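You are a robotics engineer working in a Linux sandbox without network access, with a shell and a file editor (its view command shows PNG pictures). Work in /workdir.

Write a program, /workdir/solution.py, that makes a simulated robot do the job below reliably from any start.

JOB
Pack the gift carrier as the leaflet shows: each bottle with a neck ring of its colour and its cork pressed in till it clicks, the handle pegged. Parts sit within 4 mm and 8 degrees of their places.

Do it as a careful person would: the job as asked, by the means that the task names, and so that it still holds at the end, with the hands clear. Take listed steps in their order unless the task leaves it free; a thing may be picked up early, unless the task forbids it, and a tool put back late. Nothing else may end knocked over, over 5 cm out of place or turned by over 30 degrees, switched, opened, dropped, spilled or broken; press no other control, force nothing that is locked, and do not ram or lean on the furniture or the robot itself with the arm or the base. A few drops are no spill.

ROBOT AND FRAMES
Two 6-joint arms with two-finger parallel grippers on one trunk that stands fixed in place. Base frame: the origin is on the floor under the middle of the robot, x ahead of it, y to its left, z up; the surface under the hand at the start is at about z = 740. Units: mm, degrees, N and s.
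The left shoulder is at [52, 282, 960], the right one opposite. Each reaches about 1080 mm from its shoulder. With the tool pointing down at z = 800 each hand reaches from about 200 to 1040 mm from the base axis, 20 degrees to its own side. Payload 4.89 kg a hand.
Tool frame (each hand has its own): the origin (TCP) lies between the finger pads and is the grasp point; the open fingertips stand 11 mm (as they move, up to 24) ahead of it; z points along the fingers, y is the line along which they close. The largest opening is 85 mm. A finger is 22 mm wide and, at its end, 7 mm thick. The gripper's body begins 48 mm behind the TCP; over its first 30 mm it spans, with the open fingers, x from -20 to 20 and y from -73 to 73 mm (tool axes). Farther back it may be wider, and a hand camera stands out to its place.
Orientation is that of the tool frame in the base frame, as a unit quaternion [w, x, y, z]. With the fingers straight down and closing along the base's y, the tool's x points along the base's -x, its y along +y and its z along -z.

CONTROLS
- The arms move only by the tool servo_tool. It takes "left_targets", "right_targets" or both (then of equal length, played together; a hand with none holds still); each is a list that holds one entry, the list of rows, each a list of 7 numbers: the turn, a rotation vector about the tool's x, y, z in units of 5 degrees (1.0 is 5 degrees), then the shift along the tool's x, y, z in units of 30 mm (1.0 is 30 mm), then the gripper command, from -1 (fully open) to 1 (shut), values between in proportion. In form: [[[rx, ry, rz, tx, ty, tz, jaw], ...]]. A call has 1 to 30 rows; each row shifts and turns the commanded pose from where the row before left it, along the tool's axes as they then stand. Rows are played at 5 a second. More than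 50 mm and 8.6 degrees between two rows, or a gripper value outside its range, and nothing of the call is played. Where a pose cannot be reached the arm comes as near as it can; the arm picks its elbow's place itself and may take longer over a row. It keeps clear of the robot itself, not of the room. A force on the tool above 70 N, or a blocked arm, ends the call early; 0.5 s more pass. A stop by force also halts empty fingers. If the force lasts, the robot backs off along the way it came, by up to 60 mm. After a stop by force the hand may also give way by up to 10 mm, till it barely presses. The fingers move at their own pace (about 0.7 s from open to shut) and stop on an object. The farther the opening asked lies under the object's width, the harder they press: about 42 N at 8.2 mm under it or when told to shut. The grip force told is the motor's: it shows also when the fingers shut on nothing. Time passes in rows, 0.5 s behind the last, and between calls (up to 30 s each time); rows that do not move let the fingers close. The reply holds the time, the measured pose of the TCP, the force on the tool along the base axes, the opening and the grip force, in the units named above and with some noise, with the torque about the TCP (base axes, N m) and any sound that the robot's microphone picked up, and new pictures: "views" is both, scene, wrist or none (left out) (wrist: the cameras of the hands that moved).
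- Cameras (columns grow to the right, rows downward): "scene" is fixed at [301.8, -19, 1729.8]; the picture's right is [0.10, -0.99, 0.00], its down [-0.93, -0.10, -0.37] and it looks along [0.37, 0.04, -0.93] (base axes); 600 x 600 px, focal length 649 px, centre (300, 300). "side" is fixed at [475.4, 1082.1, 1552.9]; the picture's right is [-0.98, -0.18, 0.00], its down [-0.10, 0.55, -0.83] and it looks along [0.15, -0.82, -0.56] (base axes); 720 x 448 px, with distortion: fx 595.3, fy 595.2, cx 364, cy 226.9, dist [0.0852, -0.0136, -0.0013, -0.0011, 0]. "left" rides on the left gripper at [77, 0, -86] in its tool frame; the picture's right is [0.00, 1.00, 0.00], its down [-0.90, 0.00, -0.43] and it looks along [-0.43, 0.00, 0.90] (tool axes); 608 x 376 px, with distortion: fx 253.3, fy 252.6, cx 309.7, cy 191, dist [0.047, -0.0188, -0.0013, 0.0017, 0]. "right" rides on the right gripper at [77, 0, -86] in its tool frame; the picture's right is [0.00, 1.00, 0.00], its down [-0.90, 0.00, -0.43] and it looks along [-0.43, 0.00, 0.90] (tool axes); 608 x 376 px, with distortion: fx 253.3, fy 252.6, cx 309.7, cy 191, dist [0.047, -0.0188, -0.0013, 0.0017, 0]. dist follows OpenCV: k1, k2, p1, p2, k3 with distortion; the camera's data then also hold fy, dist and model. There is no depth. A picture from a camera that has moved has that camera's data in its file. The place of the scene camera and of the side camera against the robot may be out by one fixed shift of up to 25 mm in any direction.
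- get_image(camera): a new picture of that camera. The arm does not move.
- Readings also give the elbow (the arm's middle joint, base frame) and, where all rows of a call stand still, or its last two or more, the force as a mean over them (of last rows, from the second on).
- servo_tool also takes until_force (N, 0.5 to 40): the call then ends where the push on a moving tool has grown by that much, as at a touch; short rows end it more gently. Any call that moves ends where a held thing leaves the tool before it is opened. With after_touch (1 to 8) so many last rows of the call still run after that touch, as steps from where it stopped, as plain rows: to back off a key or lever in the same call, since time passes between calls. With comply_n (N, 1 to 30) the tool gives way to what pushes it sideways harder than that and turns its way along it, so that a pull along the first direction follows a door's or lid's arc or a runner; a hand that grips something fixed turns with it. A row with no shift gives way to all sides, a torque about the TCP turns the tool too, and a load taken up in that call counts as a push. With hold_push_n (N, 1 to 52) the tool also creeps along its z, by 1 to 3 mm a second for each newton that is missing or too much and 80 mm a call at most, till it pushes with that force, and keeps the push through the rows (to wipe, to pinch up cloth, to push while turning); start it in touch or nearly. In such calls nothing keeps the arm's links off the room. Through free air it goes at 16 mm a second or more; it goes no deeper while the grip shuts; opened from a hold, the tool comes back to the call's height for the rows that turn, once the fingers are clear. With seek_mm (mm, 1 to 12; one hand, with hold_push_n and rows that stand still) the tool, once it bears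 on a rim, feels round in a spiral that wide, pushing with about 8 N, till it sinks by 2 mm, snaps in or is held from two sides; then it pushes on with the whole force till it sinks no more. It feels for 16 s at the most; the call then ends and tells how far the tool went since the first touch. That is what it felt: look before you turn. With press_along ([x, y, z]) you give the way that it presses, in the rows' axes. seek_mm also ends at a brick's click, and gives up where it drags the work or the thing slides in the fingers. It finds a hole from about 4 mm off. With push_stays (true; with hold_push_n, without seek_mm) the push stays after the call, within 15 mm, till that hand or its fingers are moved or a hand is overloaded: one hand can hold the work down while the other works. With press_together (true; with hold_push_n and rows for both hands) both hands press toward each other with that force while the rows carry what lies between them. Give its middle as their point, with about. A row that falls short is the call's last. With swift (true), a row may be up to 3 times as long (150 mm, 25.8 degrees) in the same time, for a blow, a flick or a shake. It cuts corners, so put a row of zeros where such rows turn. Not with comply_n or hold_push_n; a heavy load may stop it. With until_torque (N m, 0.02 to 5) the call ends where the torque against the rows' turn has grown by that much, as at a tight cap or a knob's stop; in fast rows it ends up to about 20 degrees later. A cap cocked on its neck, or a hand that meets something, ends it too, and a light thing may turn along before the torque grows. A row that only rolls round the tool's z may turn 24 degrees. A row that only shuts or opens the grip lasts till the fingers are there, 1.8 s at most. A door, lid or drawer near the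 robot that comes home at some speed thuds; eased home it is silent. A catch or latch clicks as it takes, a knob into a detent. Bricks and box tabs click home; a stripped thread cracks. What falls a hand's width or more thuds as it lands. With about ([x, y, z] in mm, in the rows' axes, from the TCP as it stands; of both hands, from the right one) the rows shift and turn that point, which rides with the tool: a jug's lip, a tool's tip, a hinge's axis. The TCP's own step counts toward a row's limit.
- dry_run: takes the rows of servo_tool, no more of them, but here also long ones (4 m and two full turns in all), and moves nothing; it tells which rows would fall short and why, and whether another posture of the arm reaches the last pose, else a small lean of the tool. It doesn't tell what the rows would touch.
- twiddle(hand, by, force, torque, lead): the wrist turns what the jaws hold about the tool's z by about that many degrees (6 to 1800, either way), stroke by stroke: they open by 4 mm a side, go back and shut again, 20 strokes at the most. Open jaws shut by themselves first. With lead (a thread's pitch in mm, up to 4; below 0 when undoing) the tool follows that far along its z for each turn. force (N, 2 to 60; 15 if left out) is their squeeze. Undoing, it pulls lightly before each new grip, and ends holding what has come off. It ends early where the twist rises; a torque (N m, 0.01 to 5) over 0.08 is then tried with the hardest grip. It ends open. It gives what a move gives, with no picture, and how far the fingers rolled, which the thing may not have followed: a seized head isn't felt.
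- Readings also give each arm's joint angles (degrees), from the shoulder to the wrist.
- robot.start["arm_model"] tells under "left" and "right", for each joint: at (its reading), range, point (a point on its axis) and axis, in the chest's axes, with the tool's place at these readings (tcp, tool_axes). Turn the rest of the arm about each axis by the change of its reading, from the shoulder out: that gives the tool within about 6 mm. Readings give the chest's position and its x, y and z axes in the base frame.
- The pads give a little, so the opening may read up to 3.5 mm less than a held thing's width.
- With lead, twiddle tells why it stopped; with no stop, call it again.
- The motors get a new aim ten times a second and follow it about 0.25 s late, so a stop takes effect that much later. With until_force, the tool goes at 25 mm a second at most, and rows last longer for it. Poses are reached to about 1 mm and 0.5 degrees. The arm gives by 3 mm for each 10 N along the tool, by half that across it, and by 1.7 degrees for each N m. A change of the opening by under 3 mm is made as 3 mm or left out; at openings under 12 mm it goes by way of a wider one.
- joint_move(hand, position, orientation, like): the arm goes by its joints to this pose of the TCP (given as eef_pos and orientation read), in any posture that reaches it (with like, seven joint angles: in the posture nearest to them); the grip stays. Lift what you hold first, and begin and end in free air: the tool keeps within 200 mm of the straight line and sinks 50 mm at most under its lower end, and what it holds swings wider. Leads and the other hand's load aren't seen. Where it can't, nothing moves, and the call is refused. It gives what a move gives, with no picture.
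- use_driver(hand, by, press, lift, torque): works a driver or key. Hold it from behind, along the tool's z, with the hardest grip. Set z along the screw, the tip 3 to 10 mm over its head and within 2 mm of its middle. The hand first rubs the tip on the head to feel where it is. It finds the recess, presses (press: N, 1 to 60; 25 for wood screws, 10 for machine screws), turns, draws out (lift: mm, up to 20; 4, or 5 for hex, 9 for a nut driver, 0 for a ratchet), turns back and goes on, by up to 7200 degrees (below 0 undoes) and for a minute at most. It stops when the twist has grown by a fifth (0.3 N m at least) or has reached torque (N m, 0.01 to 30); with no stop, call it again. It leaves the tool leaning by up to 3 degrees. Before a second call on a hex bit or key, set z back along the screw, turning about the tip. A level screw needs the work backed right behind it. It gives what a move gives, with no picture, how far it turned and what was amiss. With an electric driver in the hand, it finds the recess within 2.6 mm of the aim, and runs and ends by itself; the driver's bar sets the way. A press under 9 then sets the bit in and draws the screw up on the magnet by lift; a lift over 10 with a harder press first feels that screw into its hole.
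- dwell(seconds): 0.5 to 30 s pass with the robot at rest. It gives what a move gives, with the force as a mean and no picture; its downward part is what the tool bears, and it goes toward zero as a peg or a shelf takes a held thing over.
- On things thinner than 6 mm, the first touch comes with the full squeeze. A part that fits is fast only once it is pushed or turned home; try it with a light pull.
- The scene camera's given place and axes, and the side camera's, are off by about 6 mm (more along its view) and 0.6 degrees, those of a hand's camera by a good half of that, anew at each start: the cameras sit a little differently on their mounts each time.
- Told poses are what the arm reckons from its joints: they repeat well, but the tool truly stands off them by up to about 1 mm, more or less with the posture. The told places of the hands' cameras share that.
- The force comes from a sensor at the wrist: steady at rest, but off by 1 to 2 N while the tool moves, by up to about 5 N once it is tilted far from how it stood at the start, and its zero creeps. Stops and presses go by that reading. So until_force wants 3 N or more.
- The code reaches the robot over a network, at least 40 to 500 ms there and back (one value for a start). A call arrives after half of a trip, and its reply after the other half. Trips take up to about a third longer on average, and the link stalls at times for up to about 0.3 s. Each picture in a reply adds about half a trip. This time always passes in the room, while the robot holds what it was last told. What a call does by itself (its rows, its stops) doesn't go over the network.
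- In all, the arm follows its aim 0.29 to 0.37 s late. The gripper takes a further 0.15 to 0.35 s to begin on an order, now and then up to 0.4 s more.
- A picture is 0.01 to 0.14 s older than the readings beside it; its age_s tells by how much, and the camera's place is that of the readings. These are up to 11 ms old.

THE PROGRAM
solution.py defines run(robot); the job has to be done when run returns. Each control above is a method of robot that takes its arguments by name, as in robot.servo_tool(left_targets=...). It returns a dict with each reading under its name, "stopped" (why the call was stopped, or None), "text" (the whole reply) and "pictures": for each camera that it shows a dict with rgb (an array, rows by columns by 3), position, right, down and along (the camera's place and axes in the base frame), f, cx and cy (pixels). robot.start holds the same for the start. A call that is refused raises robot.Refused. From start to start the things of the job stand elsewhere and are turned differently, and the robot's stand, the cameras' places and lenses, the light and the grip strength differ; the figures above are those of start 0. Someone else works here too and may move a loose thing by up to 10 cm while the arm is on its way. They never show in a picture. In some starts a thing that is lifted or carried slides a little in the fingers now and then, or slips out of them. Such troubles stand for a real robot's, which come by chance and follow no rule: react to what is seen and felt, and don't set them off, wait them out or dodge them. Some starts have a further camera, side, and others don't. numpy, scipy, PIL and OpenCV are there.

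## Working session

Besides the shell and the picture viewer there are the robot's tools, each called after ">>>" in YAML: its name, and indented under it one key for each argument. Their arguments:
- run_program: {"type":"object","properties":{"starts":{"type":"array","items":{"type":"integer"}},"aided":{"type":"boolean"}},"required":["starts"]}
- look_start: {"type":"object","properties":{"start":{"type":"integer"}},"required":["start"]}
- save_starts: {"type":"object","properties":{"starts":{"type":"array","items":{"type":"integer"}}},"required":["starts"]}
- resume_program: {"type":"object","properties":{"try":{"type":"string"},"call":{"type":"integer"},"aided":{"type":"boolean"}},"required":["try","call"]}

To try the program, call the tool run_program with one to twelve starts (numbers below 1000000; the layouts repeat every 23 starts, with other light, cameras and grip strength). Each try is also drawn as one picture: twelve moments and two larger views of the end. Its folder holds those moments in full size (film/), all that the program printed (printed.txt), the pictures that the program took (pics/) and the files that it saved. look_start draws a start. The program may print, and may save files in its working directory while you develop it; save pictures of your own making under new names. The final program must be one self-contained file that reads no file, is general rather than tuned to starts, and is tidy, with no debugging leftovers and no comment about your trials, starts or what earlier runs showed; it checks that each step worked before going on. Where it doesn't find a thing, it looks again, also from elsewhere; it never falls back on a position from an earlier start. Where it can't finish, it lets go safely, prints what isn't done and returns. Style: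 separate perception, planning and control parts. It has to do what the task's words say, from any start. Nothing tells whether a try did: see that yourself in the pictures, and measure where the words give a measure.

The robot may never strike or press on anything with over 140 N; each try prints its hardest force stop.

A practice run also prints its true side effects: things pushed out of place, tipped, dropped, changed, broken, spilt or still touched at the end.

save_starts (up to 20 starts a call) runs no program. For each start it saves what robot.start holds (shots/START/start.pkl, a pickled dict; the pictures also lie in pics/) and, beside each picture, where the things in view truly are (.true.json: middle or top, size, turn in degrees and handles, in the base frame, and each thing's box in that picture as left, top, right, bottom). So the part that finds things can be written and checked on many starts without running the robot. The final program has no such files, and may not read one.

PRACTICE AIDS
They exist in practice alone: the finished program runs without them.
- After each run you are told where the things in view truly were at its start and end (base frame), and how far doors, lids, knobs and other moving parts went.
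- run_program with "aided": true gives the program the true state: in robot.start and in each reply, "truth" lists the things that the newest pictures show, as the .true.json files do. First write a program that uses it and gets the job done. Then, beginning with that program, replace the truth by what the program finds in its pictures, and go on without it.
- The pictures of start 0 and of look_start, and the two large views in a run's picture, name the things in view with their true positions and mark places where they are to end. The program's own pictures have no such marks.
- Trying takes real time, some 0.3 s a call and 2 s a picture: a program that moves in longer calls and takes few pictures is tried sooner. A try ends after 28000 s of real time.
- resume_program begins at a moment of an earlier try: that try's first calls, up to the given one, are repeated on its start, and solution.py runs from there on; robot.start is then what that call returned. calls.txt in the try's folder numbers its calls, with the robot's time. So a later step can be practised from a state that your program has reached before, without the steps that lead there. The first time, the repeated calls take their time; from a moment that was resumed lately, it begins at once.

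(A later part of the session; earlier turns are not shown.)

```bash
cd /workdir && sed -n 420,660p src/c_perception.py
```

```text
class Scene:
    """All the things of the job, and the means to find them and to keep their poses true.

    shunned holds arms and tool poses with which steps have failed.
    """

    def __init__(self):
        self.inventory = [Thing(kind, colour) for kind, count in INVENTORY for colour in kind.colours
                          for _ in range(count)]
        self.carrier, self.rack, self.board = (self.of(kind)[0] for kind in (CARRIER, RACK, BOARD))
        self.table, self.shunned = None, []
        self.inventory += [Thing(kind, "dark wood", seat, self.rack)
                           for kind, seat in zip(DIVIDERS, RACK_SEATS)]

    @property
    def things(self):
        return [thing for thing in self.inventory if thing.is_found]

    @property
    def missing(self):
        return [thing for thing in self.inventory if thing.seat is None]

    def of(self, kind):
        return [thing for thing in self.inventory if thing.kind is kind]

    def without(self, *left_out):
        return [thing for thing in self.things if thing not in left_out]

    def group(self, thing):
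        """The thing with the dividers that stand in it."""
        return [thing] + [other for other in self.inventory if other.holder is thing is self.rack]

    def forget(self, thing):
        thing.last_pose, thing.seat, thing.holder = thing.pose, None, None

    def try_pose(self, thing, frame, views, sigmas):
        """Fits a thing on the table from this pose on. Returns the outcome."""
        thing.put(frame)
        if thing.kind.is_round and abs(frame[2, 2]) > 0.9:
            sigmas = sigmas[:5] + (0.05,)
        edges = fit(self.group(thing), views, self.things, sigmas)
        return Finding(thing.pose, edges, *agreement(self.group(thing), views, self.things))

    def near_pose(self, thing, frame, views):
        """The best fit on the table near this pose; in doubt it seeks wider."""
        findings = [self.try_pose(thing, frame, views, ON_TABLE)]
        if findings[0].merit < SURE_MERIT:
            findings.append(self.try_pose(thing, frame, views, ON_TABLE_WIDE))
        return max(findings, key=lambda finding: finding.merit)

    def best_pose(self, thing, frame, views):
        """The same, but it also tries how else the thing can lie. One view may hide the neck of a fallen bottle."""
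        best, is_lying = self.near_pose(thing, frame, views), abs(frame[2, 2]) < 0.9
        findings = [best]
        if thing.kind is BOARD or is_lying and (thing.kind in DIVIDERS or thing.kind is BOTTLE and len(views) > 1):
            for _ in range(min(len(views), 2)):
                findings.append(self.near_pose(thing, end_for_end(thing.kind, findings[-1].pose), views))
        elif thing.kind.is_small and best.colour > 0.25:
            findings += self.other_rests(thing, best, views)
        return max(findings, key=lambda finding: finding.merit + 0.07 * (abs(finding.pose[2, 2] - frame[2, 2]) < 0.1))

    def other_rests(self, thing, found, views):
        """Fits of a small part that rests otherwise than found. One view can't tell on which end it stands."""
        is_standing, is_single = abs(found.pose[2, 2]) > 0.9, len(views) == 1
        rests = thing.kind.rests
        if is_standing and (found.colour > 0.7 if is_single else found.edges > 0.6):
            rests = [rest for rest in rests if not is_single and rest[2, 2] * found.pose[2, 2] < -0.9]
        middle = apply(found.pose, thing.kind.shape.middle)
        spot = shift(*middle[:2], TABLE) @ turn("z", heading(found.pose[:3, 1]) - 90)
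        near = sorted(views, key=lambda view: np.linalg.norm(view.pose[:3, 3] - spot[:3, 3]))[:4]
        rough = [self.try_pose(thing, spot @ turn("z", yaw) @ rest, near, ON_TABLE[:5] + (16,))
                 for rest in rests for yaw in thing.kind.yaws(rest, 30)]
        return [self.try_pose(thing, finding.pose, views, ON_TABLE)
                for finding in sorted(rough, key=lambda finding: -finding.merit)[:3]]

    def find_in_seat(self, thing, views):
        """Looks whether a part that has slipped out of the fingers sits in the seat that was below it."""
        if thing.seat_below:
            thing.holder, thing.seat = thing.seat_below
            views = [view for view in views if thing.is_found and self.shows(thing, view)]
            if views and self.fit_in_seat(thing, views, FALLEN) > LEAST_SUPPORT:
                thing.seat_below = None
            else:
                thing.holder = thing.seat = None
        return thing.is_found

    def find_on_board(self, thing, views):
        """Looks for a small part where the top of the board is least like its wood; how it lies stays open."""
        spots = level_grid(np.arange(-92, 93, 2.0), np.arange(-38, 39, 2.0), BOARD_TOP)
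        points, masks = apply(self.board.pose, spots), [view.free(self.without(self.board)) for view in views]
        tones = np.dstack([fused(views, pictures, masks, points) for pictures in zip(*(view.tones for view in views))])
        oddness = np.linalg.norm(tones - np.median(tones, axis=(0, 1)), axis=-1)
        for mark in BOARD_MARKS:
            middle = mark[1:].mean(axis=0)
            oddness[np.linalg.norm(spots - middle, axis=-1) < np.linalg.norm(mark[0] - middle) + 3] = 0
        oddness = ndimage.gaussian_filter(oddness, 3, mode="constant")
        if oddness.max() > LEAST_ODDNESS:
            labels = ndimage.label(oddness > oddness.max() / 2)[0]
            thing.put(pose(points[labels == labels.flat[oddness.argmax()]].mean(axis=0)))
        return thing.is_found

    def search(self, views, wanted):
        """Looks in the views for these things, in their order."""
        wanted = [thing for thing in wanted if not self.find_in_seat(thing, views)]
        for _, alike in itertools.groupby(wanted, lambda thing: (thing.kind, thing.colour)):
            alike, known, frames = list(alike), self.things, []
            first = alike[0]
            for rest in first.kind.rests:
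                if abs(rest[2, 2]) > 0.9 or not first.kind.is_small:
                    first.put(rest)
                    likely = likely_poses(self.group(first), views, known, self.table, len(alike) + 1)
                    frames += [frame for frame in likely
                               if not first.kind.is_small or all(separation(frame, other)[0] > 30 for other in frames)]
            findings = [self.best_pose(first, frame, views) for frame in frames]
            first.seat = None
            for finding in sorted(findings, key=lambda finding: -finding.merit):
                if alike:
                    alike[0].put(finding.pose)
                    colour, seen = agreement(self.group(alike[0]), views, self.things)
                    if colour > LEAST_AGREEMENT and seen > 0.7:
                        alike.pop(0).turn_as_before()
                    else:
                        alike[0].seat = None

    def first_survey(self, views):
        """Calibrates the cameras on the fingers, the carrier and the board, and finds everything else."""
        for camera in dict.fromkeys(view.camera for view in views):
            seat_camera([view for view in views if view.camera is camera][:2])
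        self.table = table_top(views)
        self.search(views, [thing for thing in self.missing if thing.kind in (LEAFLET, CARRIER, BOARD)])
        marks = [thing for thing in self.things if thing.kind in (CARRIER, BOARD)]
        for _ in range(2):
            calibrate(views, marks, self.things)
        self.search(views, self.missing)

    def tell_dividers_apart(self, views):
        """Decides which of the dividers in the rack has its slot upward."""
        dividers, merits = self.group(self.rack)[1:], []
        for seats in (RACK_SEATS, RACK_SEATS[::-1]):
            for divider, seat in zip(dividers, seats):
                divider.seat = seat
            edges = sum(fit([divider], views, self.things, (1.5, 1.5, 0.15, 0.3, 0.3, 0.5)) for divider in dividers)
            merits.append((edges, [divider.seat for divider in dividers]))
        for divider, seat in zip(dividers, max(merits, key=lambda merit: merit[0])[1]):
            divider.seat = seat

    def shows(self, thing, view):
        """Whether enough of the thing lies open to the view to tell where it is."""
        points, _, share = view.edges(thing, self.things)
        return share > 0.3 or thing is self.carrier and len(points) > 80

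    def share_open(self, thing, eye):
        """The share of the thing's edges that no other thing hides from this eye."""
        points = apply(thing.pose, thing.kind.shape.edges(apply(inverse(thing.pose), eye))[0])
        hidden = [other.kind.shape.hides(apply(inverse(other.pose), points), apply(inverse(other.pose), eye))
                  for other in self.without(thing)]
        return 1 - np.any(hidden, axis=0).mean()

    def locate(self, thing, view):
        """Fits a thing that stands on the table anew. Returns whether it is still there."""
        thing.last_pose = thing.pose
        if not self.shows(thing, view):
            return True
        unmoved = self.try_pose(thing, thing.last_pose, [view], AT_REST)
        finding, least = self.best_pose(thing, thing.last_pose, [view]), LEAST_AGREEMENT
        if finding.merit < unmoved.merit + 0.04:
            finding, least = unmoved, LEAST_AGREEMENT / 2
        is_there = finding.edges > LEAST_SUPPORT or finding.colour > least and thing is not self.carrier
        thing.put(finding.pose if is_there else thing.last_pose)
        return is_there

    def refit(self, thing, view):
        """Fits a thing anew, after what it sits in. Returns whether that which stands on the table is still there."""
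        if thing.holder is None:
            return self.locate(thing, view)
        is_there = self.refit(thing.holder, view)
        if is_there and self.shows(thing, view):
            self.fit_in_seat(thing, [view])
        return is_there

    def fit_in_seat(self, thing, views, play=None):
        play = play or (LEAST_PLAY if thing.is_secured else PLAY.get(thing.kind, LEAST_PLAY))
        return fit([thing], views, self.things, play, thing.pose @ pose(thing.kind.shape.middle))

    def confirm_seat(self, thing, view):
        """Returns whether a part may well be in its seat. If not, it is forgotten, or found beside its rails."""
        if view.edges(thing, self.things)[2] < 0.6:
            return True
        in_seat, seat = self.fit_in_seat(thing, [view]), thing.seat
        if thing.kind in DIVIDERS and thing.holder is self.carrier:
            beside = self.fit_in_seat(thing, [view], BESIDE_RAILS)
            if beside > max(in_seat + 0.15, LEAST_SUPPORT) and separation(seat, thing.seat)[0] > 4:
                thing.put(thing.pose)
                return False
            thing.seat = seat
        if in_seat < 0.17:
            thing.seat_below = thing.holder, seat
            self.forget(thing)
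        return thing.is_found

    def review(self, view):
        """Forgets the place of each thing on the table that this view shows to be gone."""
        for thing in self.things:
            if thing.holder is None and thing.kind is not LEAFLET:
                colour, seen = agreement(self.group(thing), [view], self.things)
                near = np.linalg.norm(thing.middle - view.pose[:3, 3]) < 420
                if near and seen > 0.8 and colour < 0.2 and not self.locate(thing, view):
                    self.forget(thing)

    def fit_in_hand(self, thing, view):
        """Finds how a thing sits between the fingers. Returns whether it seems to have slid.

        A change of size alone is no proof of that, since a dim rim makes a thing look smaller.
        """
        if not self.shows(thing, view):
            return False
        pads = view.tool @ shift(z=finger_tip(thing.width) - 6)
        steady = fit([thing], [view], self.things, HELD, pads)
        seat, before = thing.seat, apply(thing.pose, thing.kind.shape.corners)
        gain = fit([thing], [view], self.things, SLID, pads) - steady
        across = np.cross(apply(thing.pose, thing.kind.shape.corners) - before, unit(before - view.pose[:3, 3]))
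        gain *= np.linalg.norm(across, axis=1).max() > 1.8
        if gain < SURE_GAIN:
            thing.seat = seat
        return gain > (LEAST_GAIN if thing.tries < 2 else SURE_GAIN)

    def fit_from_both_hands(self, thing, views):
        """The same with a view of the other hand too, which shows the plane that a thing can slide in."""
        hand, seat, before = thing.holder, thing.seat, apply(thing.pose, thing.kind.shape.corners)
        others = self.things + [Thing(Kind("hand", gripper_shape(round(hand.width, 1)), ()), "black", hand.pose)]
        pads = hand.pose @ shift(z=finger_tip(thing.width) - 6)
        steady, _, _, slid = (fit([thing], views, others, sigmas, pads)
                              for sigmas in (HELD_FROM_ASIDE, SLID_FROM_ASIDE, SLID, HELD_FROM_ASIDE))
        way = np.linalg.norm(apply(thing.pose, thing.kind.shape.corners) - before, axis=1).max()
        if slid > max(steady + (-0.03 if way > 3 else 0.08), 0.3):
            return True
        thing.seat = seat
        return False
```

```bash
cd /workdir && cat src/e_control.py src/f_job.py
```

```text
# ======================================================================================
# Control
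# ======================================================================================

FULL_OPENING = 85.0


class Setback(Exception):
    """A step did not go as planned; the job goes on from what is known now."""


class Hand:
    """One arm with its gripper and camera. The servo's rows are steps, so the commanded pose is kept here."""

    def __init__(self, robot, name):
        self.robot, self.name, self.arm, self.camera, self.heard = robot, name, ARMS[name], None, ""
        self.read(robot.start)
        self.aim, self.opening = self.pose, min(self.width, FULL_OPENING)

    def read(self, reply):
        w, x, y, z = reply[f"{self.name}_orientation"]
        rotation = Rotation.from_quat([x, y, z, w])
        self.picture = (reply.get("pictures") or {}).get(self.name)
        if self.picture:
            axes = np.array([self.picture[axis] for axis in ("right", "down", "along")], float).T
            rotation = Rotation.from_matrix(axes @ CAMERA_MOUNT[:3, :3].T)
        self.pose = pose(reply[f"{self.name}_eef_pos"], rotation.as_matrix())
        self.width = reply[f"{self.name}_gripper_width"]
        self.force = np.array(reply.get(f"{self.name}_mean force", reply[f"{self.name}_ft_force"]), float)
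        self.stopped = reply["stopped"]
        self.heard += str(reply.get("heard", ""))

    def play(self, frames, views="none", **options):
        """Sends the hand through these poses, a row for each. Returns whether something stopped it."""
        for first in range(0, len(frames), 30):
            path, jaw = [self.aim, *frames[first:first + 30]], float(1 - 2 * self.opening / FULL_OPENING)
            steps = [inverse(a) @ b for a, b in zip(path[:-1], path[1:])]
            rows = [[*(rotation_vector(step) / 5).tolist(), *(step[:3, 3] / 30).tolist(), jaw] for step in steps]
            try:
                self.read(self.robot.servo_tool(**{f"{self.name}_targets": [rows]}, views=views, **options))
            except self.robot.Refused as refusal:
                raise Setback(f"a move of the {self.name} hand was refused: {refusal}") from refusal
            self.aim = self.halted_on(path) if self.stopped else path[-1]
            distance, angle = separation(self.aim, self.pose)
            if "hold_push_n" in options or distance > 4 or angle > 2:
                self.aim = self.pose
            if self.stopped:
                return True
        return False

    def halted_on(self, path):
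        """The commanded pose after a stop: on the line of the row that was stopped, as far as the tool got."""
        row = re.search(r"row (\d+)", self.stopped)
        if not row or not 0 < int(row[1]) < len(path):
            return self.pose
        a, b = path[int(row[1]) - 1], path[int(row[1])]
        line = b[:3, 3] - a[:3, 3]
        return between(a, b, (self.pose[:3, 3] - a[:3, 3]) @ line / max(line @ line, 0.25))

    def follow(self, frames, step, eased=False, **options):
        """Moves along these poses by rows of at most this length; the tool leans where it couldn't reach otherwise."""
        frames = np.array([self.aim, *self.arm.within_reach(np.array(frames))])
        turns = Rotation.from_matrix(frames[:, :3, :3])
        gaps = np.maximum(np.linalg.norm(np.diff(frames[:, :3, 3], axis=0), axis=1) / step,
                          np.degrees((turns[:-1].inv() * turns[1:]).magnitude()) / min(step, 7.5))
        marks = np.concatenate([[0], np.cumsum(gaps + 1e-6)])
        shares = np.linspace(0, 1, int(marks[-1] * (1.6 if eased else 1)) + 2)[1:]
        samples = marks[-1] * ((1 - np.cos(np.pi * shares)) / 2 if eased else shares)
        positions = np.stack([np.interp(samples, marks, frames[:, axis, 3]) for axis in range(3)], axis=1)
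        return self.play([pose(*both) for both in zip(positions, Slerp(marks, turns)(samples).as_matrix())], **options)

    def settle(self):
        """In free air, takes the difference between commanded and reached pose beyond the servo's play as drift."""
        offset = self.pose[:3, 3] - self.aim[:3, 3]
        twist = Rotation.from_matrix(self.pose[:3, :3] @ self.aim[:3, :3].T).as_rotvec(degrees=True)
        drift = nudge(np.concatenate([offset - offset.clip(-0.5, 0.5), twist - twist.clip(-0.25, 0.25)]))
        self.aim = pose(self.aim[:3, 3] + drift[:3, 3], drift[:3, :3] @ self.aim[:3, :3])

    def check_arrival(self, frame):
        if separation(self.pose, frame)[0] > 8:
            raise Setback(f"the {self.name} hand falls short of its goal")

    def fly(self, frames, step=45.0):
        """A move through free air."""
        if self.follow(frames, step, eased=True):
            raise Setback(f"the {self.name} hand was stopped on its way: {self.stopped}")
        self.settle()

    def feel(self, frame, force=4.0, step=4.0):
        """Moves straight to the pose unless it touches something first. Returns whether it did."""
        has_touched = self.follow([frame], step, until_force=force)
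        if not has_touched:
            self.check_arrival(frame)
        return has_touched

    def resting_force(self):
        self.play([self.aim] * 3)
        return self.force

    def push(self, frame, free):
        """Like feel, also for what gives way so easily that only the force at rest, less the free one, shows it."""
        way = unit(frame[:3, 3] - self.aim[:3, 3])
        return self.feel(frame, step=3) or (free - self.resting_force()) @ way > 1.8

    def press_down(self, depth):
        """Presses straight down, harder and harder, till something snaps in. Returns whether that was heard."""
        self.heard, end = "", raised(self.aim, -depth)
        for force in (20, 40):
            has_resisted = self.follow([end], 2, until_force=force) or self.force[2] > 15
            if "snap" in self.heard or not has_resisted:
                return "snap" in self.heard
        self.play([self.aim] * 10, hold_push_n=52, press_along=(-self.aim[2, :3]).tolist())
        return "snap" in self.heard

    def wipe(self, way):
        """Moves sideways by so much while it keeps pressing down lightly."""
        self.follow([moved(self.aim, way)], 4, hold_push_n=9, press_along=(-self.aim[2, :3]).tolist())

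    def set_opening(self, width):
        self.opening = float(np.clip(width, 0, FULL_OPENING))
        self.play([self.aim])

    def look(self):
        self.play([self.aim], views="wrist")
        self.camera = self.camera or Camera(self.picture)
        return View(self.camera, self.picture["rgb"], self.pose, self.width)


# ======================================================================================
# The job
# ======================================================================================

SURVEY = [(480, 380, 15), (720, 400, 20), (850, 270, 0), (780, 230, -80), (780, 70, -15), (620, 60, 70), (520, 70, -10)]
SURVEY_HEIGHT = 1040.0
CENTRING_TOLERANCE, CENTRING_LENIENCE = 0.9, 0.25
MOST_TRIES = 5
SEEN_EDGE_ON = (*DIVIDERS, BAR)


def probes(kind):
    """Changes of a part's pose with which to try its seat, the likeliest first."""
    if kind.is_round:
        offsets = np.vstack([np.zeros(3), circle(2.0, count=6), circle(3.8, count=10), circle(5.6, count=14)])
    else:
        offsets = sorted(itertools.product(np.arange(-2.4, 2.5, 0.8), (-1.0, 0.0, 1.0), [0.0]),
                         key=lambda offset: np.hypot(offset[0], 1.7 * offset[1]))
    return [pose(offset) for offset in offsets]


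def bar_probes(is_entering):
    """The same for the bar: it is shifted before the first slot, and swung about that once it is in."""
    steps = [(0, 0), (0, 1), (0, -1), (1, 0), (-1, 0), (0, 2), (0, -2)]
    return [shift(0, 2 * y, 2 * z) if is_entering else turn("y", 1.3 * z) @ turn("z", 1.3 * y) for y, z in steps]


class Job:
    def __init__(self, robot):
        self.hands = {name: Hand(robot, name) for name in ARMS}
        self.scene = Scene()
        self.chance, self.attempt, self.centrings = np.random.default_rng(0), None, 0

    # ---- Getting about ----

    def held_by(self, hand):
        return next((thing for thing in self.scene.things if thing.holder is hand), None)

    def bulk(self, hand):
        """Points over the hand and what it holds, and the terrain that they have to stay clear of."""
        load, points = self.held_by(hand), hand_points(round(hand.width))
        if load:
            points = np.vstack([points, apply(load.seat, thing_points(load.kind))])
        return points, Terrain(self.scene, load)

    def move(self, hand, goal):
        if max(separation(hand.aim, hand.arm.within_reach(goal))) < 2:
            return
        route = plan_route(hand.arm, hand.aim, goal, *self.bulk(hand))
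        if route is None:
            raise Setback(f"there is no route for the {hand.name} hand")
        for frames in route:
            hand.fly(frames)

    def go(self, hand, goal):
        """Moves one hand, once the other is out of its way."""
        for other in self.hands.values():
            if other is not hand:
                self.move(other, other.arm.parking)
        self.move(hand, goal)

    def approach(self, hand, goal):
        """The same for the pose from which a step begins; it is noted in case the step fails."""
        self.attempt = hand.arm, goal
        self.go(hand, goal)
        hand.check_arrival(goal)

    # ---- Looking ----

    def viewpoints(self, scatter=0.0):
        """Hands and poses from which, all together, the whole table shows."""
        spots = np.array(SURVEY) + scatter * self.chance.uniform(-1, 1, (len(SURVEY), 3)) * (60, 60, 50)
        return [(hand, shift(x, y * hand.arm.side, SURVEY_HEIGHT) @ turn("z", yaw * hand.arm.side) @ DOWN)
                for hand in self.hands.values() for x, y, yaw in spots]

    def views_from(self, viewpoints):
        """A view from each of the viewpoints that can be reached."""
        for hand, frame in viewpoints:
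            load, (points, terrain) = self.held_by(hand), self.bulk(hand)
            frame = raised(frame, terrain.rise(frame, points, TRAVEL_HEIGHT))
            if plan_route(hand.arm, hand.aim, frame, points, terrain) is not None:
                self.go(hand, frame)
                if not load and hand.opening < FULL_OPENING:
                    hand.set_opening(FULL_OPENING)
                view = hand.look()
                if load:
                    view.blind |= grown(view.silhouette([load]), 6)
                yield view

    def survey(self):
        """Looks over the whole table, and again from elsewhere till the carrier and the rack are found."""
        views = []
        for hand in self.hands.values():
            hand.fly([raised(hand.aim, max(0.0, SURVEY_HEIGHT + 20 - hand.aim[2, 3])), hand.arm.parking])
        for scatter in (0.0, 1.0, 1.0):
            views += self.views_from(self.viewpoints(scatter))
            self.scene.first_survey(views)
            if self.scene.carrier.is_found and self.scene.rack.is_found:
                return self.scene.tell_dividers_apart(views)
        raise Setback("the carrier or the rack of dividers cannot be found")

    def find_missing(self):
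        """Looks for what is missing, first near where it was last, then all over and from elsewhere."""
        for scatter in (0.0, 1.0):
            spots = [thing.last_pose[:3, 3] for thing in self.scene.missing if thing.last_pose is not None]
            viewpoints, views = self.viewpoints(scatter), []
            if spots:
                viewpoints.sort(key=lambda viewpoint: np.linalg.norm(viewpoint[1][:3, 3] - spots[0]))
            for view in self.views_from(viewpoints):
                views.append(view)
                self.scene.review(view)
                if len(views) % 3 == 0 or len(views) == len(viewpoints):
                    self.scene.search(views, self.scene.missing)
                    if not self.scene.missing:
                        return
            for thing in self.scene.missing if self.scene.board.is_found else ():
                if thing.kind.is_small and self.scene.find_on_board(thing, views):
                    return self.fish_out(thing)

    def watch(self, thing, view):
        """Fits a thing anew in a view; it is a setback if the thing is gone or has moved far."""
        root, before = thing, thing.pose
        while root.holder is not None:
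            root = root.holder
        if not self.scene.refit(thing, view):
            self.scene.forget(root)
            raise Setback(f"the {root} is not where it was")
        distance, angle = separation(before, thing.pose)
        if distance > 8 or angle > 10:
            raise Setback(f"the {root} has moved")

    # ---- Taking a part ----

    def grasp(self, thing, leg):
        """Comes down on a part, looking twice on the way, and shuts the fingers on it."""
        hand, width, missing = self.hands[leg.hand], leg.width, self.scene.missing
        self.approach(hand, raised(thing.pose @ leg.take, leg.lift))
        hand.set_opening(width + leg.gap)
        view = hand.look()
        self.watch(thing, view)
        self.scene.review(view)
        if self.scene.missing != missing:
            raise Setback(f"the {self.scene.missing[0]} is not where it was")
        hand.fly([raised(thing.pose @ leg.take, height) for height in (leg.lift, LOOK_HEIGHT)])
        self.watch(thing, hand.look())
        tool = thing.pose @ leg.take
        hand.fly([raised(tool, LOOK_HEIGHT - 5)])
        if hand.feel(tool):
            if hand.pose[2, 3] > tool[2, 3] + 3:
                raise Setback(f"the fingers met something on the way to the {thing}")
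            hand.fly([raised(hand.aim, 1)])
        hand.set_opening(0)
        felt_width = hand.width
        if abs(felt_width - width) > max(2.0, 0.15 * width):
            hand.set_opening(width + leg.gap)
            hand.fly([raised(hand.aim, LOOK_HEIGHT)], 15)
            if thing.kind is BAR and thing.holder is None and abs(felt_width - BAR_THICKNESS) < 2:
                thing.put(thing.pose @ BAR_ON_ITS_SIDE)
                raise Setback(f"the {thing} lies on its side")
            if not thing.is_packed:
                self.scene.forget(thing)
            raise Setback(f"the fingers missed the {thing}")
        thing.holder, thing.seat = hand, between_pads(thing, hand.pose, leg.take)
        thing.width, thing.tries, thing.seat_below = width, 0, None

    def take(self, thing, leg):
        self.grasp(thing, leg)
        thing.holder.fly([raised(thing.holder.aim, 20)], 8)

    def check_grip(self, thing):
        if thing.holder.width < 0.6 * thing.width:
            thing.seat_below = seat_below(thing, self.scene)
            self.scene.forget(thing)
            raise Setback(f"the {thing} has slipped out of the fingers")

    def inspect(self, thing):
        """Shows a held part to the other hand's camera. Returns whether it has slid in the fingers."""
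        hand = thing.holder
        other = next(other for other in self.hands.values() if other is not hand)
        self.go(hand, hand.arm.showing(hand.aim))
        other.set_opening(FULL_OPENING)
        self.move(other, other.arm.watching)
        views = [other.look(), hand.look()]
        self.check_grip(thing)
        return self.scene.fit_from_both_hands(thing, views)

    # ---- Leaving a part ----

    def sight(self, thing, station):
        """Looks how the part sits in the hand and where its place is. Returns the tool's poses for the way there."""
        view = thing.holder.look()
        self.check_grip(thing)
        if self.scene.fit_in_hand(thing, view):
            raise Setback(f"the {thing} has slid in the fingers")
        if station.holder:
            self.watch(station.holder, view)
        return station.present_way() @ inverse(thing.seat)

    def leave(self, thing, leg):
        """Carries a held part to the leg's end, and lets go of it there."""
        hand, station = thing.holder, leg.end
        thing.seat, thing.tries = thing.seat @ leg.take @ inverse(leg.leave), thing.tries + 1
        self.approach(hand, raised(station.present_way()[0] @ inverse(thing.seat), leg.hover))
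        tools = self.sight(thing, station)
        hand.fly([raised(tools[0], leg.hover), raised(tools[0], min(leg.hover, station.headroom))])
        is_level = not is_above(station.way[-2], station.pose)
        for stage in range(1 if is_level else len(tools) - 1):
            if hand.feel(tools[stage], step=5 if stage == 0 else 3):
                raise Setback(f"the {thing} met something on the way to its place")
            tools = self.sight(thing, station)
            hand.fly([tools[stage]], 2)
        hand.heard = ""
        (self.thread if is_level else self.lower)(thing, station)
        self.release(thing, station)

    def lower(self, thing, station):
        """Lowers a part into its seat; where it lands on an edge, it is lifted and tried a little aside."""
        hand, (above, seat) = thing.holder, station.present_way()[-2:]
        tolerance = 0.0 if station.drop else 0.35 * (above[2, 3] - seat[2, 3])
        for attempt, probe in enumerate(probes(thing.kind)[:7 if thing.tries == 1 else None]):
            tool = seat @ probe @ inverse(thing.seat)
            if attempt:
                hand.fly([raised(hand.aim, 2.5), raised(tool, hand.aim[2, 3] + 2.5 - tool[2, 3])], 3)
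            has_landed = hand.feel(raised(tool, 0 if station.drop else -3), step=1.5)
            if not has_landed or station.holder is None or thing.pose[2, 3] - seat[2, 3] < tolerance:
                return
        raise Setback(f"the {thing} does not go into its place")

    def thread(self, bar, station):
        """Pushes the bar through the one slot and into the other; after a setback it is drawn out again."""
        hand = bar.holder
        free, trail = hand.resting_force(), [hand.aim]
        try:
            for stage in range(1, len(station.way)):
                self.push_on(bar, station, stage, free)
                trail.append(hand.aim)
        except Setback:
            if bar.holder is hand:
                hand.follow(trail[::-1], 4)
            raise

    def push_on(self, bar, station, stage, free):
        """One stage of that. The probe that got through, and any sideways force, tell how the bar truly sits."""
        hand = bar.holder
        for probe in bar_probes(stage < 3)[:1 if bar.tries == 1 else None]:
            way = station.present_way()
            start, end = way[stage - 1:stage + 1] @ probe @ inverse(bar.seat)
            hand.fly([start], 2)
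            if not hand.push(end, free):
                pressure = (hand.force - free) @ way[stage][:3, :3] * (0, 1, 1)
                ease = 0.4 * (pressure - pressure.clip(-0.4, 0.4))
                bar.seat = inverse(moved(end, way[stage][:3, :3] @ ease.clip(-1, 1))) @ way[stage]
                return
            self.check_grip(bar)
            hand.fly([start], 3)
            self.watch(station.holder, hand.look())
        raise Setback(f"the {bar} does not go through its slots")

    def release(self, thing, station):
        hand, seat = thing.holder, raised(station.present_way()[-1], -station.drop)
        offset = thing.pose[:3, 3] - seat[:3, 3]
        hand.set_opening(thing.width + RELEASE_GAP)
        thing.put(moved(seat, offset.clip(-1.5, 1.5) * (1, 1, 0)), station.holder)
        thing.is_secured = "snap" in hand.heard
        hand.fly([raised(hand.aim, LOOK_HEIGHT)], 15)
        view = hand.look()
        if thing.holder and not self.scene.shows(thing, view):
            self.go(hand, plan_looking(thing, self.scene, hand))
            view = hand.look()
        self.watch(thing, view)
        if thing.holder and not self.scene.confirm_seat(thing, view):
            raise Setback(f"the {thing} is not where it was left")

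    def set_down(self, thing):
        """Lowers a held part, however it sits in the fingers, over a free spot as far as it goes, and lets go."""
        hand = thing.holder
        tool = plan_setting_down(thing, self.scene)
        self.go(hand, raised(tool, LOOK_HEIGHT))
        hand.feel(raised(tool, -6), step=3)
        hand.set_opening(thing.width + RELEASE_GAP)
        self.scene.forget(thing)
        hand.fly([backed_off(hand.aim), raised(backed_off(hand.aim), LOOK_HEIGHT)], 8)

    def carry(self, thing, leg=None):
        """Takes a held part along the leg; without one, or after a slide, to the best place for the grip as it is."""
        if (leg is None or thing.kind in SEEN_EDGE_ON) and self.inspect(thing):
            leg = None
        leg = leg or thing.tries < MOST_TRIES and plan_leaving(thing, self.scene, may_pack=thing.tries < 3)
        return self.leave(thing, leg) if leg else self.set_down(thing)

    # ---- Getting at a part that has fallen ----

    def fish_out(self, thing):
        """Pinches a part that no proper grip can take and sets it down on a free spot; failing that, drags it."""
        plan = plan_fishing(thing, self.scene)
        if plan is None:
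            return self.drag_out(thing)
        place, stance = plan
        hand, tool = self.hands[stance.hand], place @ stance.pose
        self.approach(hand, raised(tool, stance.lift))
        hand.set_opening(stance.opening)
        hand.feel(raised(tool, -1))
        hand.set_opening(0)
        thing.put(moved(thing.pose, -apply(inverse(hand.pose), thing.middle)[1] * hand.pose[:3, 1]), hand)
        thing.width, thing.tries = max(hand.width, 5.0), MOST_TRIES
        hand.fly([raised(hand.aim, 20)], 8)
        self.check_grip(thing)
        self.set_down(thing)

    def drag_out(self, thing):
        """Slides a part that lies too close to other things into the open, with the fingertips on its top."""
        plan = plan_dragging(thing, self.scene)
        if plan:
            spot, way, stance = plan
            hand, tool = self.hands[stance.hand], spot @ stance.pose
            hand.set_opening(0)
            self.approach(hand, raised(tool, stance.lift))
            hand.fly([raised(tool, LOOK_HEIGHT)])
            if hand.feel(raised(tool, -4)) and hand.pose[2, 3] < tool[2, 3] + 7:
                hand.wipe(way)
            hand.fly([raised(hand.aim, LOOK_HEIGHT)], 10)
        self.scene.forget(thing)
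        if not plan:
            raise Setback(f"the {thing} cannot be reached")

    # ---- Bringing a part home ----

    def press_in(self, cork):
        """Presses a cork, which stands in its bottle, with the shut fingertips till it clicks."""
        stance = plan_pressing(cork, self.scene)
        if stance is None:
            raise Setback(f"the {cork} cannot be reached to press it")
        hand, tips = self.hands[stance.hand], stance.pose
        hand.set_opening(0)
        self.approach(hand, raised(cork.pose @ tips, LOOK_HEIGHT))
        self.watch(cork, hand.look())
        tool = cork.pose @ tips
        hand.fly([raised(tool, LOOK_HEIGHT), raised(tool, 10)], 10)
        cork.is_secured = hand.press_down(10 + 22)
        hand.fly([raised(tool, LOOK_HEIGHT)], 10)
        if not cork.is_secured:
            raise Setback(f"the {cork} has not clicked")

    def centre(self, bar):
        """Slides the bar along its slots till there is room for a peg at both ends.

        Two views may differ by a millimetre, so each repeat is judged a little more leniently.
        """
        leg, carrier = plan_centring(bar, self.scene), self.scene.carrier
        if leg is None:
            raise Setback(f"the {bar} cannot be reached to centre it")
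        self.grasp(bar, leg)
        hand, place = bar.holder, carrier.pose
        try:
            for _ in range(3):
                view = hand.look()
                self.scene.fit_in_hand(bar, view)
                self.watch(carrier, view)
                place = carrier.pose
                excess = apply(inverse(place), bar.middle)[0]
                if abs(excess) < 0.6 or hand.feel(moved(hand.aim, -excess * place[:3, 0]), 6, step=2):
                    break
        finally:
            excess = apply(inverse(place), bar.middle)[0]
            hand.set_opening(bar.width + RELEASE_GAP)
            bar.holder, bar.seat = carrier, shift(excess) @ leg.end.seats[-1]
        hand.fly([raised(hand.aim, LOOK_HEIGHT)], 15)
        self.watch(bar, hand.look())
        bar.is_secured = abs(bar.seat[0, 3]) < CENTRING_TOLERANCE + CENTRING_LENIENCE * self.centrings
        self.centrings += 1

    # ---- The steps of the leaflet ----

    def advance(self, parts):
        """Takes one of the parts that are still waiting one leg farther, or home."""
        for thing in parts:
            if isinstance(thing.holder, Hand):
                self.check_grip(thing)
        if self.scene.missing:
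            self.find_missing()
        if not self.scene.carrier.is_found:
            raise Setback("the carrier cannot be found")
        waiting = [thing for thing in parts if not thing.is_home]
        for thing in waiting:
            if isinstance(thing.holder, Hand):
                return self.carry(thing)
            if thing.is_packed:
                return self.press_in(thing) if thing.kind is CORK else self.centre(thing)
        for thing in waiting:
            legs = thing.is_found and plan_packing(thing, self.scene)
            if legs:
                self.take(thing, legs[0])
                return self.carry(thing, legs[0])
        for thing in waiting:
            if not thing.is_found:
                raise Setback(f"the {thing} cannot be found")
            if thing.holder is None:
                return self.fish_out(thing)
            raise Setback(f"the {thing} cannot be reached")

    def pack(self, kind):
        """Packs all the parts of a kind. A way that fails after another has is shunned from then on."""
        parts, has_failed = self.scene.of(kind), False
        for _ in range(10 + 4 * len(parts)):
            try:
                self.advance(parts)
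                has_failed = False
            except Setback as setback:
                print(f"Setback: {setback}.")
                if has_failed and self.attempt:
                    self.scene.shunned.append(self.attempt)
                has_failed, self.attempt = True, None
            if all(thing.is_home for thing in parts):
                return
        raise Setback(f"the step with the {kind.name} keeps failing")

    def withdraw(self):
        """Lets go of whatever is still held, and takes the hands away."""
        for hand in sorted(self.hands.values(), key=lambda hand: self.held_by(hand) is None):
            try:
                if self.held_by(hand):
                    self.set_down(self.held_by(hand))
                self.move(hand, hand.arm.parking)
            except Setback as setback:
                print(f"Setback: {setback}.")

    def report(self):
        undone = [str(thing) for kind in PACKING_ORDER for thing in self.scene.of(kind) if not thing.is_home]
        print(f"Not packed: {', '.join(undone)}." if undone else "The carrier is packed.")


def run(robot):
    job = Job(robot)
    try:
        job.survey()
        for kind in PACKING_ORDER:
            job.pack(kind)
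    except Setback as setback:
        print(f"Giving up: {setback}.")
    finally:
        job.withdraw()
        job.report()
```

```bash
cd /workdir && sed -n 1,340p src/d_planning.py
```

```text
# ======================================================================================
# Planning
# ======================================================================================

MARGINS = (1.0, 2.5, 5.0, 10.0, 16.0)
CROWDING = (np.inf, 1.0, 0.4, 0.15)
STEEPEST_TILT = 61.0
APPROACH_GAP, TIGHT_GAP, RELEASE_GAP = 16.0, 7.0, 9.0
LOOK_HEIGHT, TRAVEL_HEIGHT = 40.0, 195.0
CEILING, REGRIP_COST, MOST_LEGS = 1130.0, 5.0, 4
STAND_FRONT, STAND_TOP = 235.0, 875.0


class Arm:
    """What one arm can reach with its elbow up, and where its wrist and forearm then are."""
    UPPER, FORE, SIDEWAYS, WRIST, TOOL = 425.0, 392.0, 134.0, 100.0, 242.0
    REACH, MOST_LEAN = UPPER + FORE - 5.0, 20.0

    def __init__(self, side):
        self.side = side
        self.shoulder = np.array([60.0, 420.0 * side, 960.0])
        self.parking = shift(440, 540 * side, 1090) @ DOWN
        self.watching = shift(620, 130 * side, 1130) @ turn("z", -90 * side) @ DOWN @ turn("y", -45)

    def showing(self, tool):
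        """The pose, tilted like this one, in which the hand shows its load to the other's camera."""
        turns = [turn("z", yaw - heading(tool[:3, 1])) @ tool for yaw in (90, -90)]
        frames = np.array([pose((620, 60 * self.side, 1050), frame[:3, :3]) for frame in turns])
        return frames[np.argmax(self.solve(frames)[0])]

    def wrist_chain(self, tools):
        """For tool poses: the flange, the two joints behind it, and the axis that the elbow bends about."""
        fingers = tools[..., :3, 2]
        flange = tools[..., :3, 3] - self.TOOL * fingers
        away = flange - self.shoulder
        span = np.maximum(np.hypot(away[..., 0], away[..., 1]), self.SIDEWAYS + 1)
        bearing = np.arctan2(away[..., 1], away[..., 0]) + self.side * np.arcsin(self.SIDEWAYS / span)
        across = np.stack([-np.sin(bearing), np.cos(bearing), np.zeros_like(bearing)], axis=-1)
        inner = flange - self.WRIST * unit(np.cross(fingers, across))
        return flange, inner, inner + self.side * self.SIDEWAYS * across, across

    def solve(self, tools):
        """For tool poses: how far the arm is from its limits, the last joint's angle, and points along the links."""
        flange, inner, wrist, across = self.wrist_chain(tools)
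        link, length = flange - inner, np.linalg.norm(wrist - self.shoulder, axis=-1)
        spin = np.degrees(np.arctan2((link * tools[..., :3, 1]).sum(-1), -(link * tools[..., :3, 0]).sum(-1)))
        slack = np.min([self.REACH + 1 - length, length - 220, 3 * (171 - np.abs(spin))], axis=0)
        along = np.minimum((self.UPPER ** 2 - self.FORE ** 2 + length ** 2) / (2 * length), self.UPPER)[..., None]
        outward = unit(wrist - self.shoulder)
        elbow = self.shoulder + along * outward + np.sqrt(self.UPPER ** 2 - along ** 2) * np.cross(outward, across)
        links = [flange, inner, (inner + wrist) / 2] + [wrist + share * (elbow - wrist) for share in (0, 0.2, 0.4, 0.6)]
        return slack, -spin, np.stack(links, axis=-2)

    def leaned(self, tools, degrees):
        """The poses with the tool leaned by so much about its TCP, toward the shoulder."""
        if not np.any(degrees):
            return tools
        vectors = unit(np.cross(tools[..., :3, 3] - self.shoulder, UP)) * degrees[..., None]
        turns = Rotation.from_rotvec(vectors.reshape(-1, 3), degrees=True).as_matrix().reshape(vectors.shape + (3,))
        result = tools.copy()
        result[..., :3, :3] = turns @ tools[..., :3, :3]
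        return result

    def lean(self, tools):
        """How far the tool has to lean to get to each of these poses."""
        degrees = np.zeros(tools.shape[:-2])
        for _ in range(4):
            wrist = self.wrist_chain(self.leaned(tools, degrees))[2]
            lack = np.linalg.norm(wrist - self.shoulder, axis=-1) - self.REACH
            if lack.max() <= 0:
                break
            degrees = (degrees + lack / 3.6).clip(0, self.MOST_LEAN)
        return degrees

    def within_reach(self, tools):
        return self.leaned(tools, self.lean(tools))


ARMS = {"left": Arm(1), "right": Arm(-1)}


def surface_points(bodies, spacing):
    """Points all over the bodies' surfaces, their corners among them."""
    clouds = []
    for body in bodies:
        low, high = body.corners.min(axis=0), body.corners.max(axis=0)
        axes = [np.linspace(a, b, int((b - a) / spacing) + 2) for a, b in zip(low, high)]
        points = np.stack(np.meshgrid(*axes), axis=-1).reshape(-1, 3)
        depth = body.distance(points)
        clouds += [body.corners, points[(depth < 0.01) & (depth > -0.7 * spacing)]]
    return np.vstack(clouds).astype(np.float32)


@lru_cache(maxsize=None)
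def hand_points(*widths):
    """Points over the whole hand, in the tool frame, at each of these openings."""
    clouds = [surface_points(HAND_FITTINGS, 11.0)]
    for width in widths:
        bodies = gripper_shape(width).bodies
        clouds += [surface_points(bodies[:2], 4.0), surface_points(bodies[2:], 7.5)]
    return np.vstack(clouds)


class Terrain:
    """Height maps of the table with its things, each grown by one of the margins.

    What stands clear of such a map can go straight up from there, or come straight down to there.
    """
    ORIGIN, SIZE = np.array([100.0, -850.0]), np.array([1300, 1700])

    def __init__(self, scene, left_out=None):
        self.shunned = scene.shunned
        self.maps = [np.full(self.SIZE, TABLE + (1.2 if margin < MARGINS[-1] else margin), np.float32)
                     for margin in MARGINS]
        for thing in scene.without(left_out):
            for body in thing.kind.shape.solids:
                self.add(body, thing.pose)
        coarse = cv2.dilate(self.maps[0], np.ones((5, 5)))[2::5, 2::5]
        self.for_links = np.max([cv2.dilate(coarse, cv2.getStructuringElement(cv2.MORPH_ELLIPSE, (size, size))) + drop
                                 for size, drop in ((29, 25), (23, 52), (15, 68))], axis=0)

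    def add(self, body, frame):
        normals = body.normals @ frame[:3, :3].T
        corners = apply(frame, body.corners)
        slopes = np.where(np.abs(normals[:, 2]) < 1e-4, -1e-4, normals[:, 2])
        for heights, margin in zip(self.maps, MARGINS):
            low = np.clip(corners[:, :2].min(axis=0) - margin - self.ORIGIN, 0, self.SIZE).astype(int)
            high = np.clip(corners[:, :2].max(axis=0) + margin + 2 - self.ORIGIN, 0, self.SIZE).astype(int)
            spots = np.stack(np.mgrid[low[0]:high[0], low[1]:high[1]], axis=-1) + self.ORIGIN
            levels = (margin - body.offsets + normals @ frame[:3, 3] - spots @ normals[:, :2].T) / slopes
            top = np.minimum(levels[..., slopes > 0].min(axis=-1), corners[:, 2].max() + margin)
            patch = heights[low[0]:high[0], low[1]:high[1]]
            np.maximum(patch, np.where(top >= levels[..., slopes < 0].max(axis=-1), top, 0), out=patch)

    def cells(self, points, size=1):
        rows, columns = (((points[..., axis] - self.ORIGIN[axis] + 0.5) / size).astype(np.int32)
                         .clip(0, self.SIZE[axis] // size - 1) for axis in (0, 1))
        return rows * (self.SIZE[1] // size) + columns

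    def depths(self, frames, points, levels):
        """For each of these margins and each frame: how deep each of the points, which ride with it, lies."""
        frames = frames.astype(np.float32)
        placed = points @ frames[..., :3, :3].swapaxes(-1, -2) + frames[..., None, :3, 3]
        cells = self.cells(placed)
        return [self.maps[level].take(cells) - placed[..., 2] for level in levels]

    def crowding(self, frames, points):
        """A cost for each frame that grows as its points come near things; infinite where they touch."""
        counts = [(depth > 0).sum(axis=-1) for depth in self.depths(frames, points, range(len(CROWDING)))]
        cost = sum(weight * np.minimum(np.sqrt(count), 8) / 4 for weight, count in zip(CROWDING[1:], counts[1:]))
        return np.where(counts[0] > 0, np.inf, cost)

    def rise(self, frames, points, floor=0.0):
        """How far each frame has to go up till its points are well clear of all, and this high over the table."""
        lowest = frames[..., 2, 3] + (frames[..., 2, :3].astype(np.float32) @ points.T).min(axis=-1)
        return np.maximum(self.depths(frames, points, [-1])[0].max(axis=-1), TABLE + floor - lowest).clip(0)

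    def slack(self, arm, tools):
        """The arm's room to its limits at these poses; below zero also where a link would touch something."""
        slack, _, links = arm.solve(tools)
        clear = (links[..., 2] > self.for_links.take(self.cells(links, 5))).all(axis=-1)
        clear &= ((links[..., 0] > STAND_FRONT) | (links[..., 2] > STAND_TOP)).all(axis=-1)
        for other_arm in (arm.parking[:2, 3] * (1, -1), (60, -300 * arm.side)):
            clear &= np.linalg.norm(links[..., :2] - other_arm, axis=-1).min(axis=-1) > 230
        return np.where(clear, slack, -1.0)

    def dislike(self, arm, tools):
        """A cost for tool poses that are like those with which this arm has failed before."""
        return sum(5 * (np.linalg.norm(tools[:, :2, 3] - tool[:2, 3], axis=1) < 50)
                   * np.exp(-((tools[:, :3, :3] - tool[:3, :3]) ** 2).sum(axis=(1, 2)))
                   for other, tool in self.shunned if other is arm)


def raised(frames, heights):
    frames = np.array(frames)
    frames[..., 2, 3] += heights
    return frames


def backed_off(tools):
    """The tool poses drawn back along the fingers."""
    return tools @ shift(z=-20)


def is_above(a, b):
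    """Whether the way from a to b is straight down."""
    return np.linalg.norm(a[:2] - b[:2]) < 0.3


# ---- Grips, and the legs on which a thing goes from place to place ----

@dataclass(eq=False)
class Grip:
    """A tool pose in a thing's frame, with the thing's width between the fingers."""
    pose: np.ndarray
    width: float
    cost: float = 0.0


@lru_cache(maxsize=None)
def grips(kind):
    """The grips that hold a thing of this kind well, the cheapest first."""
    found = [grip for hold in kind.holds for grip in grips_on(kind, hold)]
    return sorted(found + list(edge_grips() if kind in DIVIDERS else ()), key=lambda grip: grip.cost)


def purchase(kind, hold, tool):
    """Those points of a hold that lie under the pads of a tool at this pose, and their share of a full grip."""
    on_pad = apply(inverse(tool @ shift(z=finger_tip(hold.width))), np.insert(hold.contact, 1, 0, axis=1))[:, ::2]
    held = on_pad[(np.abs(on_pad[:, 0]) < PAD_HALF_WIDTH - (2.5 if kind.is_round else 0)) & (on_pad[:, 1] < -0.5)]
    depth = min(np.ptp(hold.contact[:, 1]) + 1, 16)
    return held, len(held) / depth if kind.is_round else (len(held) / (depth * 2 * PAD_HALF_WIDTH)) ** 0.6


def grips_on(kind, hold):
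    low, high = hold.contact.min(axis=0), hold.contact.max(axis=0)
    middle, size = (low + high) / 2, high - low
    xs = middle[0] + (np.arange(-7.5, 7.6, 2.5) if kind.is_round else np.linspace(-1, 1, 35) * (size[0] / 2 + 1))
    zs = np.arange(max(low[1] - 5, high[1] - 19), high[1] + 1, 1.5 if size[1] < 15 else 3.0)
    for tilt, x, z in itertools.product(range(-hold.steepest, hold.steepest + 1, 10), xs, zs):
        tips = shift(x, 0, z if abs(tilt) <= 90 else 2 * middle[1] - z) @ turn("y", tilt) @ DOWN
        tool = tips @ shift(z=-finger_tip(hold.width))
        held, share = purchase(kind, hold, tool)
        if share > 0.48 and (kind is not BOTTLE or clears(kind, tool @ shift(z=4), hold.width + 3)):
            cost = 3 * max(0.0, 1 - share) + 10 * max(0.0, 0.7 - share) + 1.5 * np.sin(np.radians(tilt)) ** 2
            cost += abs(held[:, 0].mean()) / 6 if kind.is_round else abs(x) / 100
            if kind is BAR and abs(x) > 20 and not in_sight(apply(inverse(tool), (-81 * np.sign(x), 0, 6))):
                cost += 4
            yield Grip(tool, hold.width, cost)


def edge_grips():
    """Grips that pinch a divider which lies flat from edge to edge; if slanted, they can stand it on end."""
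    for yaw, x, z, tilt in itertools.product((0, 180), (-36, -14, 14, 36), (-1.1, -0.4), (-45, -30, 0, 30, 45)):
        corner = shift(z=26) @ turn("x", 90) @ turn("z", yaw) @ shift(x, 0, z) @ turn("y", tilt) @ DOWN
        yield Grip(corner @ shift(np.sign(tilt) * PAD_HALF_WIDTH, 0, -finger_tip(52)), 52, 7 + z + abs(tilt) / 30)


def in_sight(point):
    """Whether the hand's camera sees this point of the tool's x-z plane, past the palm."""
    x, _, z = point - CAMERA_MOUNT[:3, 3]
    return -8 < np.degrees(np.arctan2(-x, z)) < 54


def clears(kind, tool, opening):
    """Whether a hand at this pose in a thing's frame stays off the thing."""
    points = apply(tool, hand_points(opening))
    return all(body.distance(points).min() > 0.8 for body in kind.shape.solids)


def between_pads(thing, tool, grip):
    """The thing's pose in the tool frame once the pads, which were to take this grip, have squared it."""
    found = inverse(tool) @ thing.pose
    seat = turn("y", rotation_vector(found @ grip)[1]) @ inverse(grip)
    return moved(seat, (apply(found, thing.kind.shape.middle) - apply(seat, thing.kind.shape.middle)) * (1, 0, 1))


class Station:
    """A place at which a thing is taken or left, with the tool poses that can do that there.

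    way holds the thing's poses on its last stretch, the place itself last; it comes straight down to the first.
    The fingers open by gap there. With a drop, they let go that far above the place.
    """

    def __init__(self, kind, way, terrain, gap, cost=0.0, holder=None, drop=0.0):
        self.kind, self.terrain, self.gap, self.holder, self.drop = kind, terrain, gap, holder, drop
        way = [*way[:-1], raised(way[-1], drop)]
        self.way, self.cost, self.known = np.array(way), cost + (1 + drop / 4 if drop else 0), {}
        self.most_lean = 1.0 if len(way) > 1 or holder else 7.0
        self.seats = self.way if holder is None else inverse(holder.pose) @ self.way
        self.headroom = max(LOOK_HEIGHT - self.way[0][2, 3] + self.pose[2, 3], 10.0,
                            float(terrain.rise(self.way[0], thing_points(kind))))
        self.sweep = np.array([between(a, b, share) for a, b in zip(way[:-1], way[1:]) if not is_above(a, b)
                               for share in np.arange(0, 1, 25 / separation(a, b)[0])] + [self.pose])

    @property
    def pose(self):
        return self.way[-1]

    @cached_property
    def for_taking(self):
        """The station at which a thing that was left here is taken again."""
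        return Station(self.kind, [raised(self.pose, -self.drop)], self.terrain, APPROACH_GAP)

    def present_way(self):
        """The way as it lies now that more may be known of the holder."""
        return self.seats if self.holder is None else self.holder.pose @ self.seats

    def stances(self, grip):
        """For each hand that can use this grip here: the cost, the grip as best turned on the thing, and the rise."""
        if grip not in self.known:
            self.known[grip], choices = {}, self.turns_of(grip)
            for name, arm in ARMS.items() if len(choices) else ():
                near = choices[arm.lean(self.sweep[:, None] @ choices).max(axis=0) <= self.most_lean]
                costs, rises = self.rate(arm, grip, near) if len(near) else ([np.inf], None)
                if min(costs) < np.inf:
                    self.known[grip][name] = min(costs), near[np.argmin(costs)], rises[np.argmin(costs)]
        return self.known[grip]

    def turns_of(self, grip):
        """Those of the like grips all round the thing that come from above and aren't plainly blocked."""
        choices = self.kind.symmetries @ grip.pose
        tools = self.pose @ choices
        is_fit = (-tools[:, 2, 2] > np.cos(np.radians(STEEPEST_TILT))) & (np.abs(tools[:, 2, 1]) < 0.2)
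        if self.kind is BOTTLE:
            overhang = (tools @ shift(z=finger_tip(grip.width)))[:, :3, 3] - apply(self.pose, BOTTLE.shape.middle)
            is_fit &= np.linalg.norm(overhang[:, :2], axis=1) < 25
        few_points = hand_points(grip.width, grip.width + self.gap)[::13]
        return choices[is_fit][self.terrain.depths(tools[is_fit], few_points, [0])[0].max(axis=-1) <= 0]

    def rate(self, arm, grip, choices):
        """The cost of each of these turns of a grip for one arm, and the height from which it comes down."""
        terrain, shut, opened = self.terrain, hand_points(grip.width), hand_points(grip.width, grip.width + self.gap)
        firsts, tools = self.way[0] @ choices, arm.within_reach(self.sweep[:, None] @ choices)
        costs = terrain.crowding(tools[-1], opened) + terrain.crowding(tools[:-1], shut).max(axis=0, initial=0)
        costs += 1.5 * (1 - tools[-1, :, 2, 2] ** 2) - 0.5 * tools[-1, :, 2, 0] + terrain.dislike(arm, firsts)
        lows = np.maximum(terrain.rise(firsts, opened), self.headroom)
        highs = np.maximum(lows, terrain.rise(self.way[0], thing_points(self.kind), TRAVEL_HEIGHT))
        leans = arm.lean(np.array([firsts, raised(firsts, lows)]))
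        descent = np.array([arm.leaned(raised(firsts, share * lows), (1 - share, share) @ leans)
                            for share in (0.4, 0.7, 1)])
        if leans.any():
            load = apply(inverse(grip.pose), thing_points(self.kind)) if len(self.way) > 1 else opened
            costs += (terrain.crowding(descent, np.vstack([shut, load])).max(axis=0) + leans.sum(axis=0) / 4).clip(
                max=np.where(leans.any(axis=0), np.inf, 0))
        low = terrain.slack(arm, np.concatenate([tools, descent])).min(axis=0)
        high = np.minimum(low, terrain.slack(arm, raised(firsts, highs)))
        costs += 0.5 + 3 * (1 - np.clip((low + high) / 100, -0.3, 1)) ** 2
        return np.where(low > 0, costs, np.inf), np.where(high > 0, highs, lows)


@lru_cache(maxsize=None)
def thing_points(kind):
    return surface_points(kind.shape.solids, 6.0)


@dataclass
class Leg:
```

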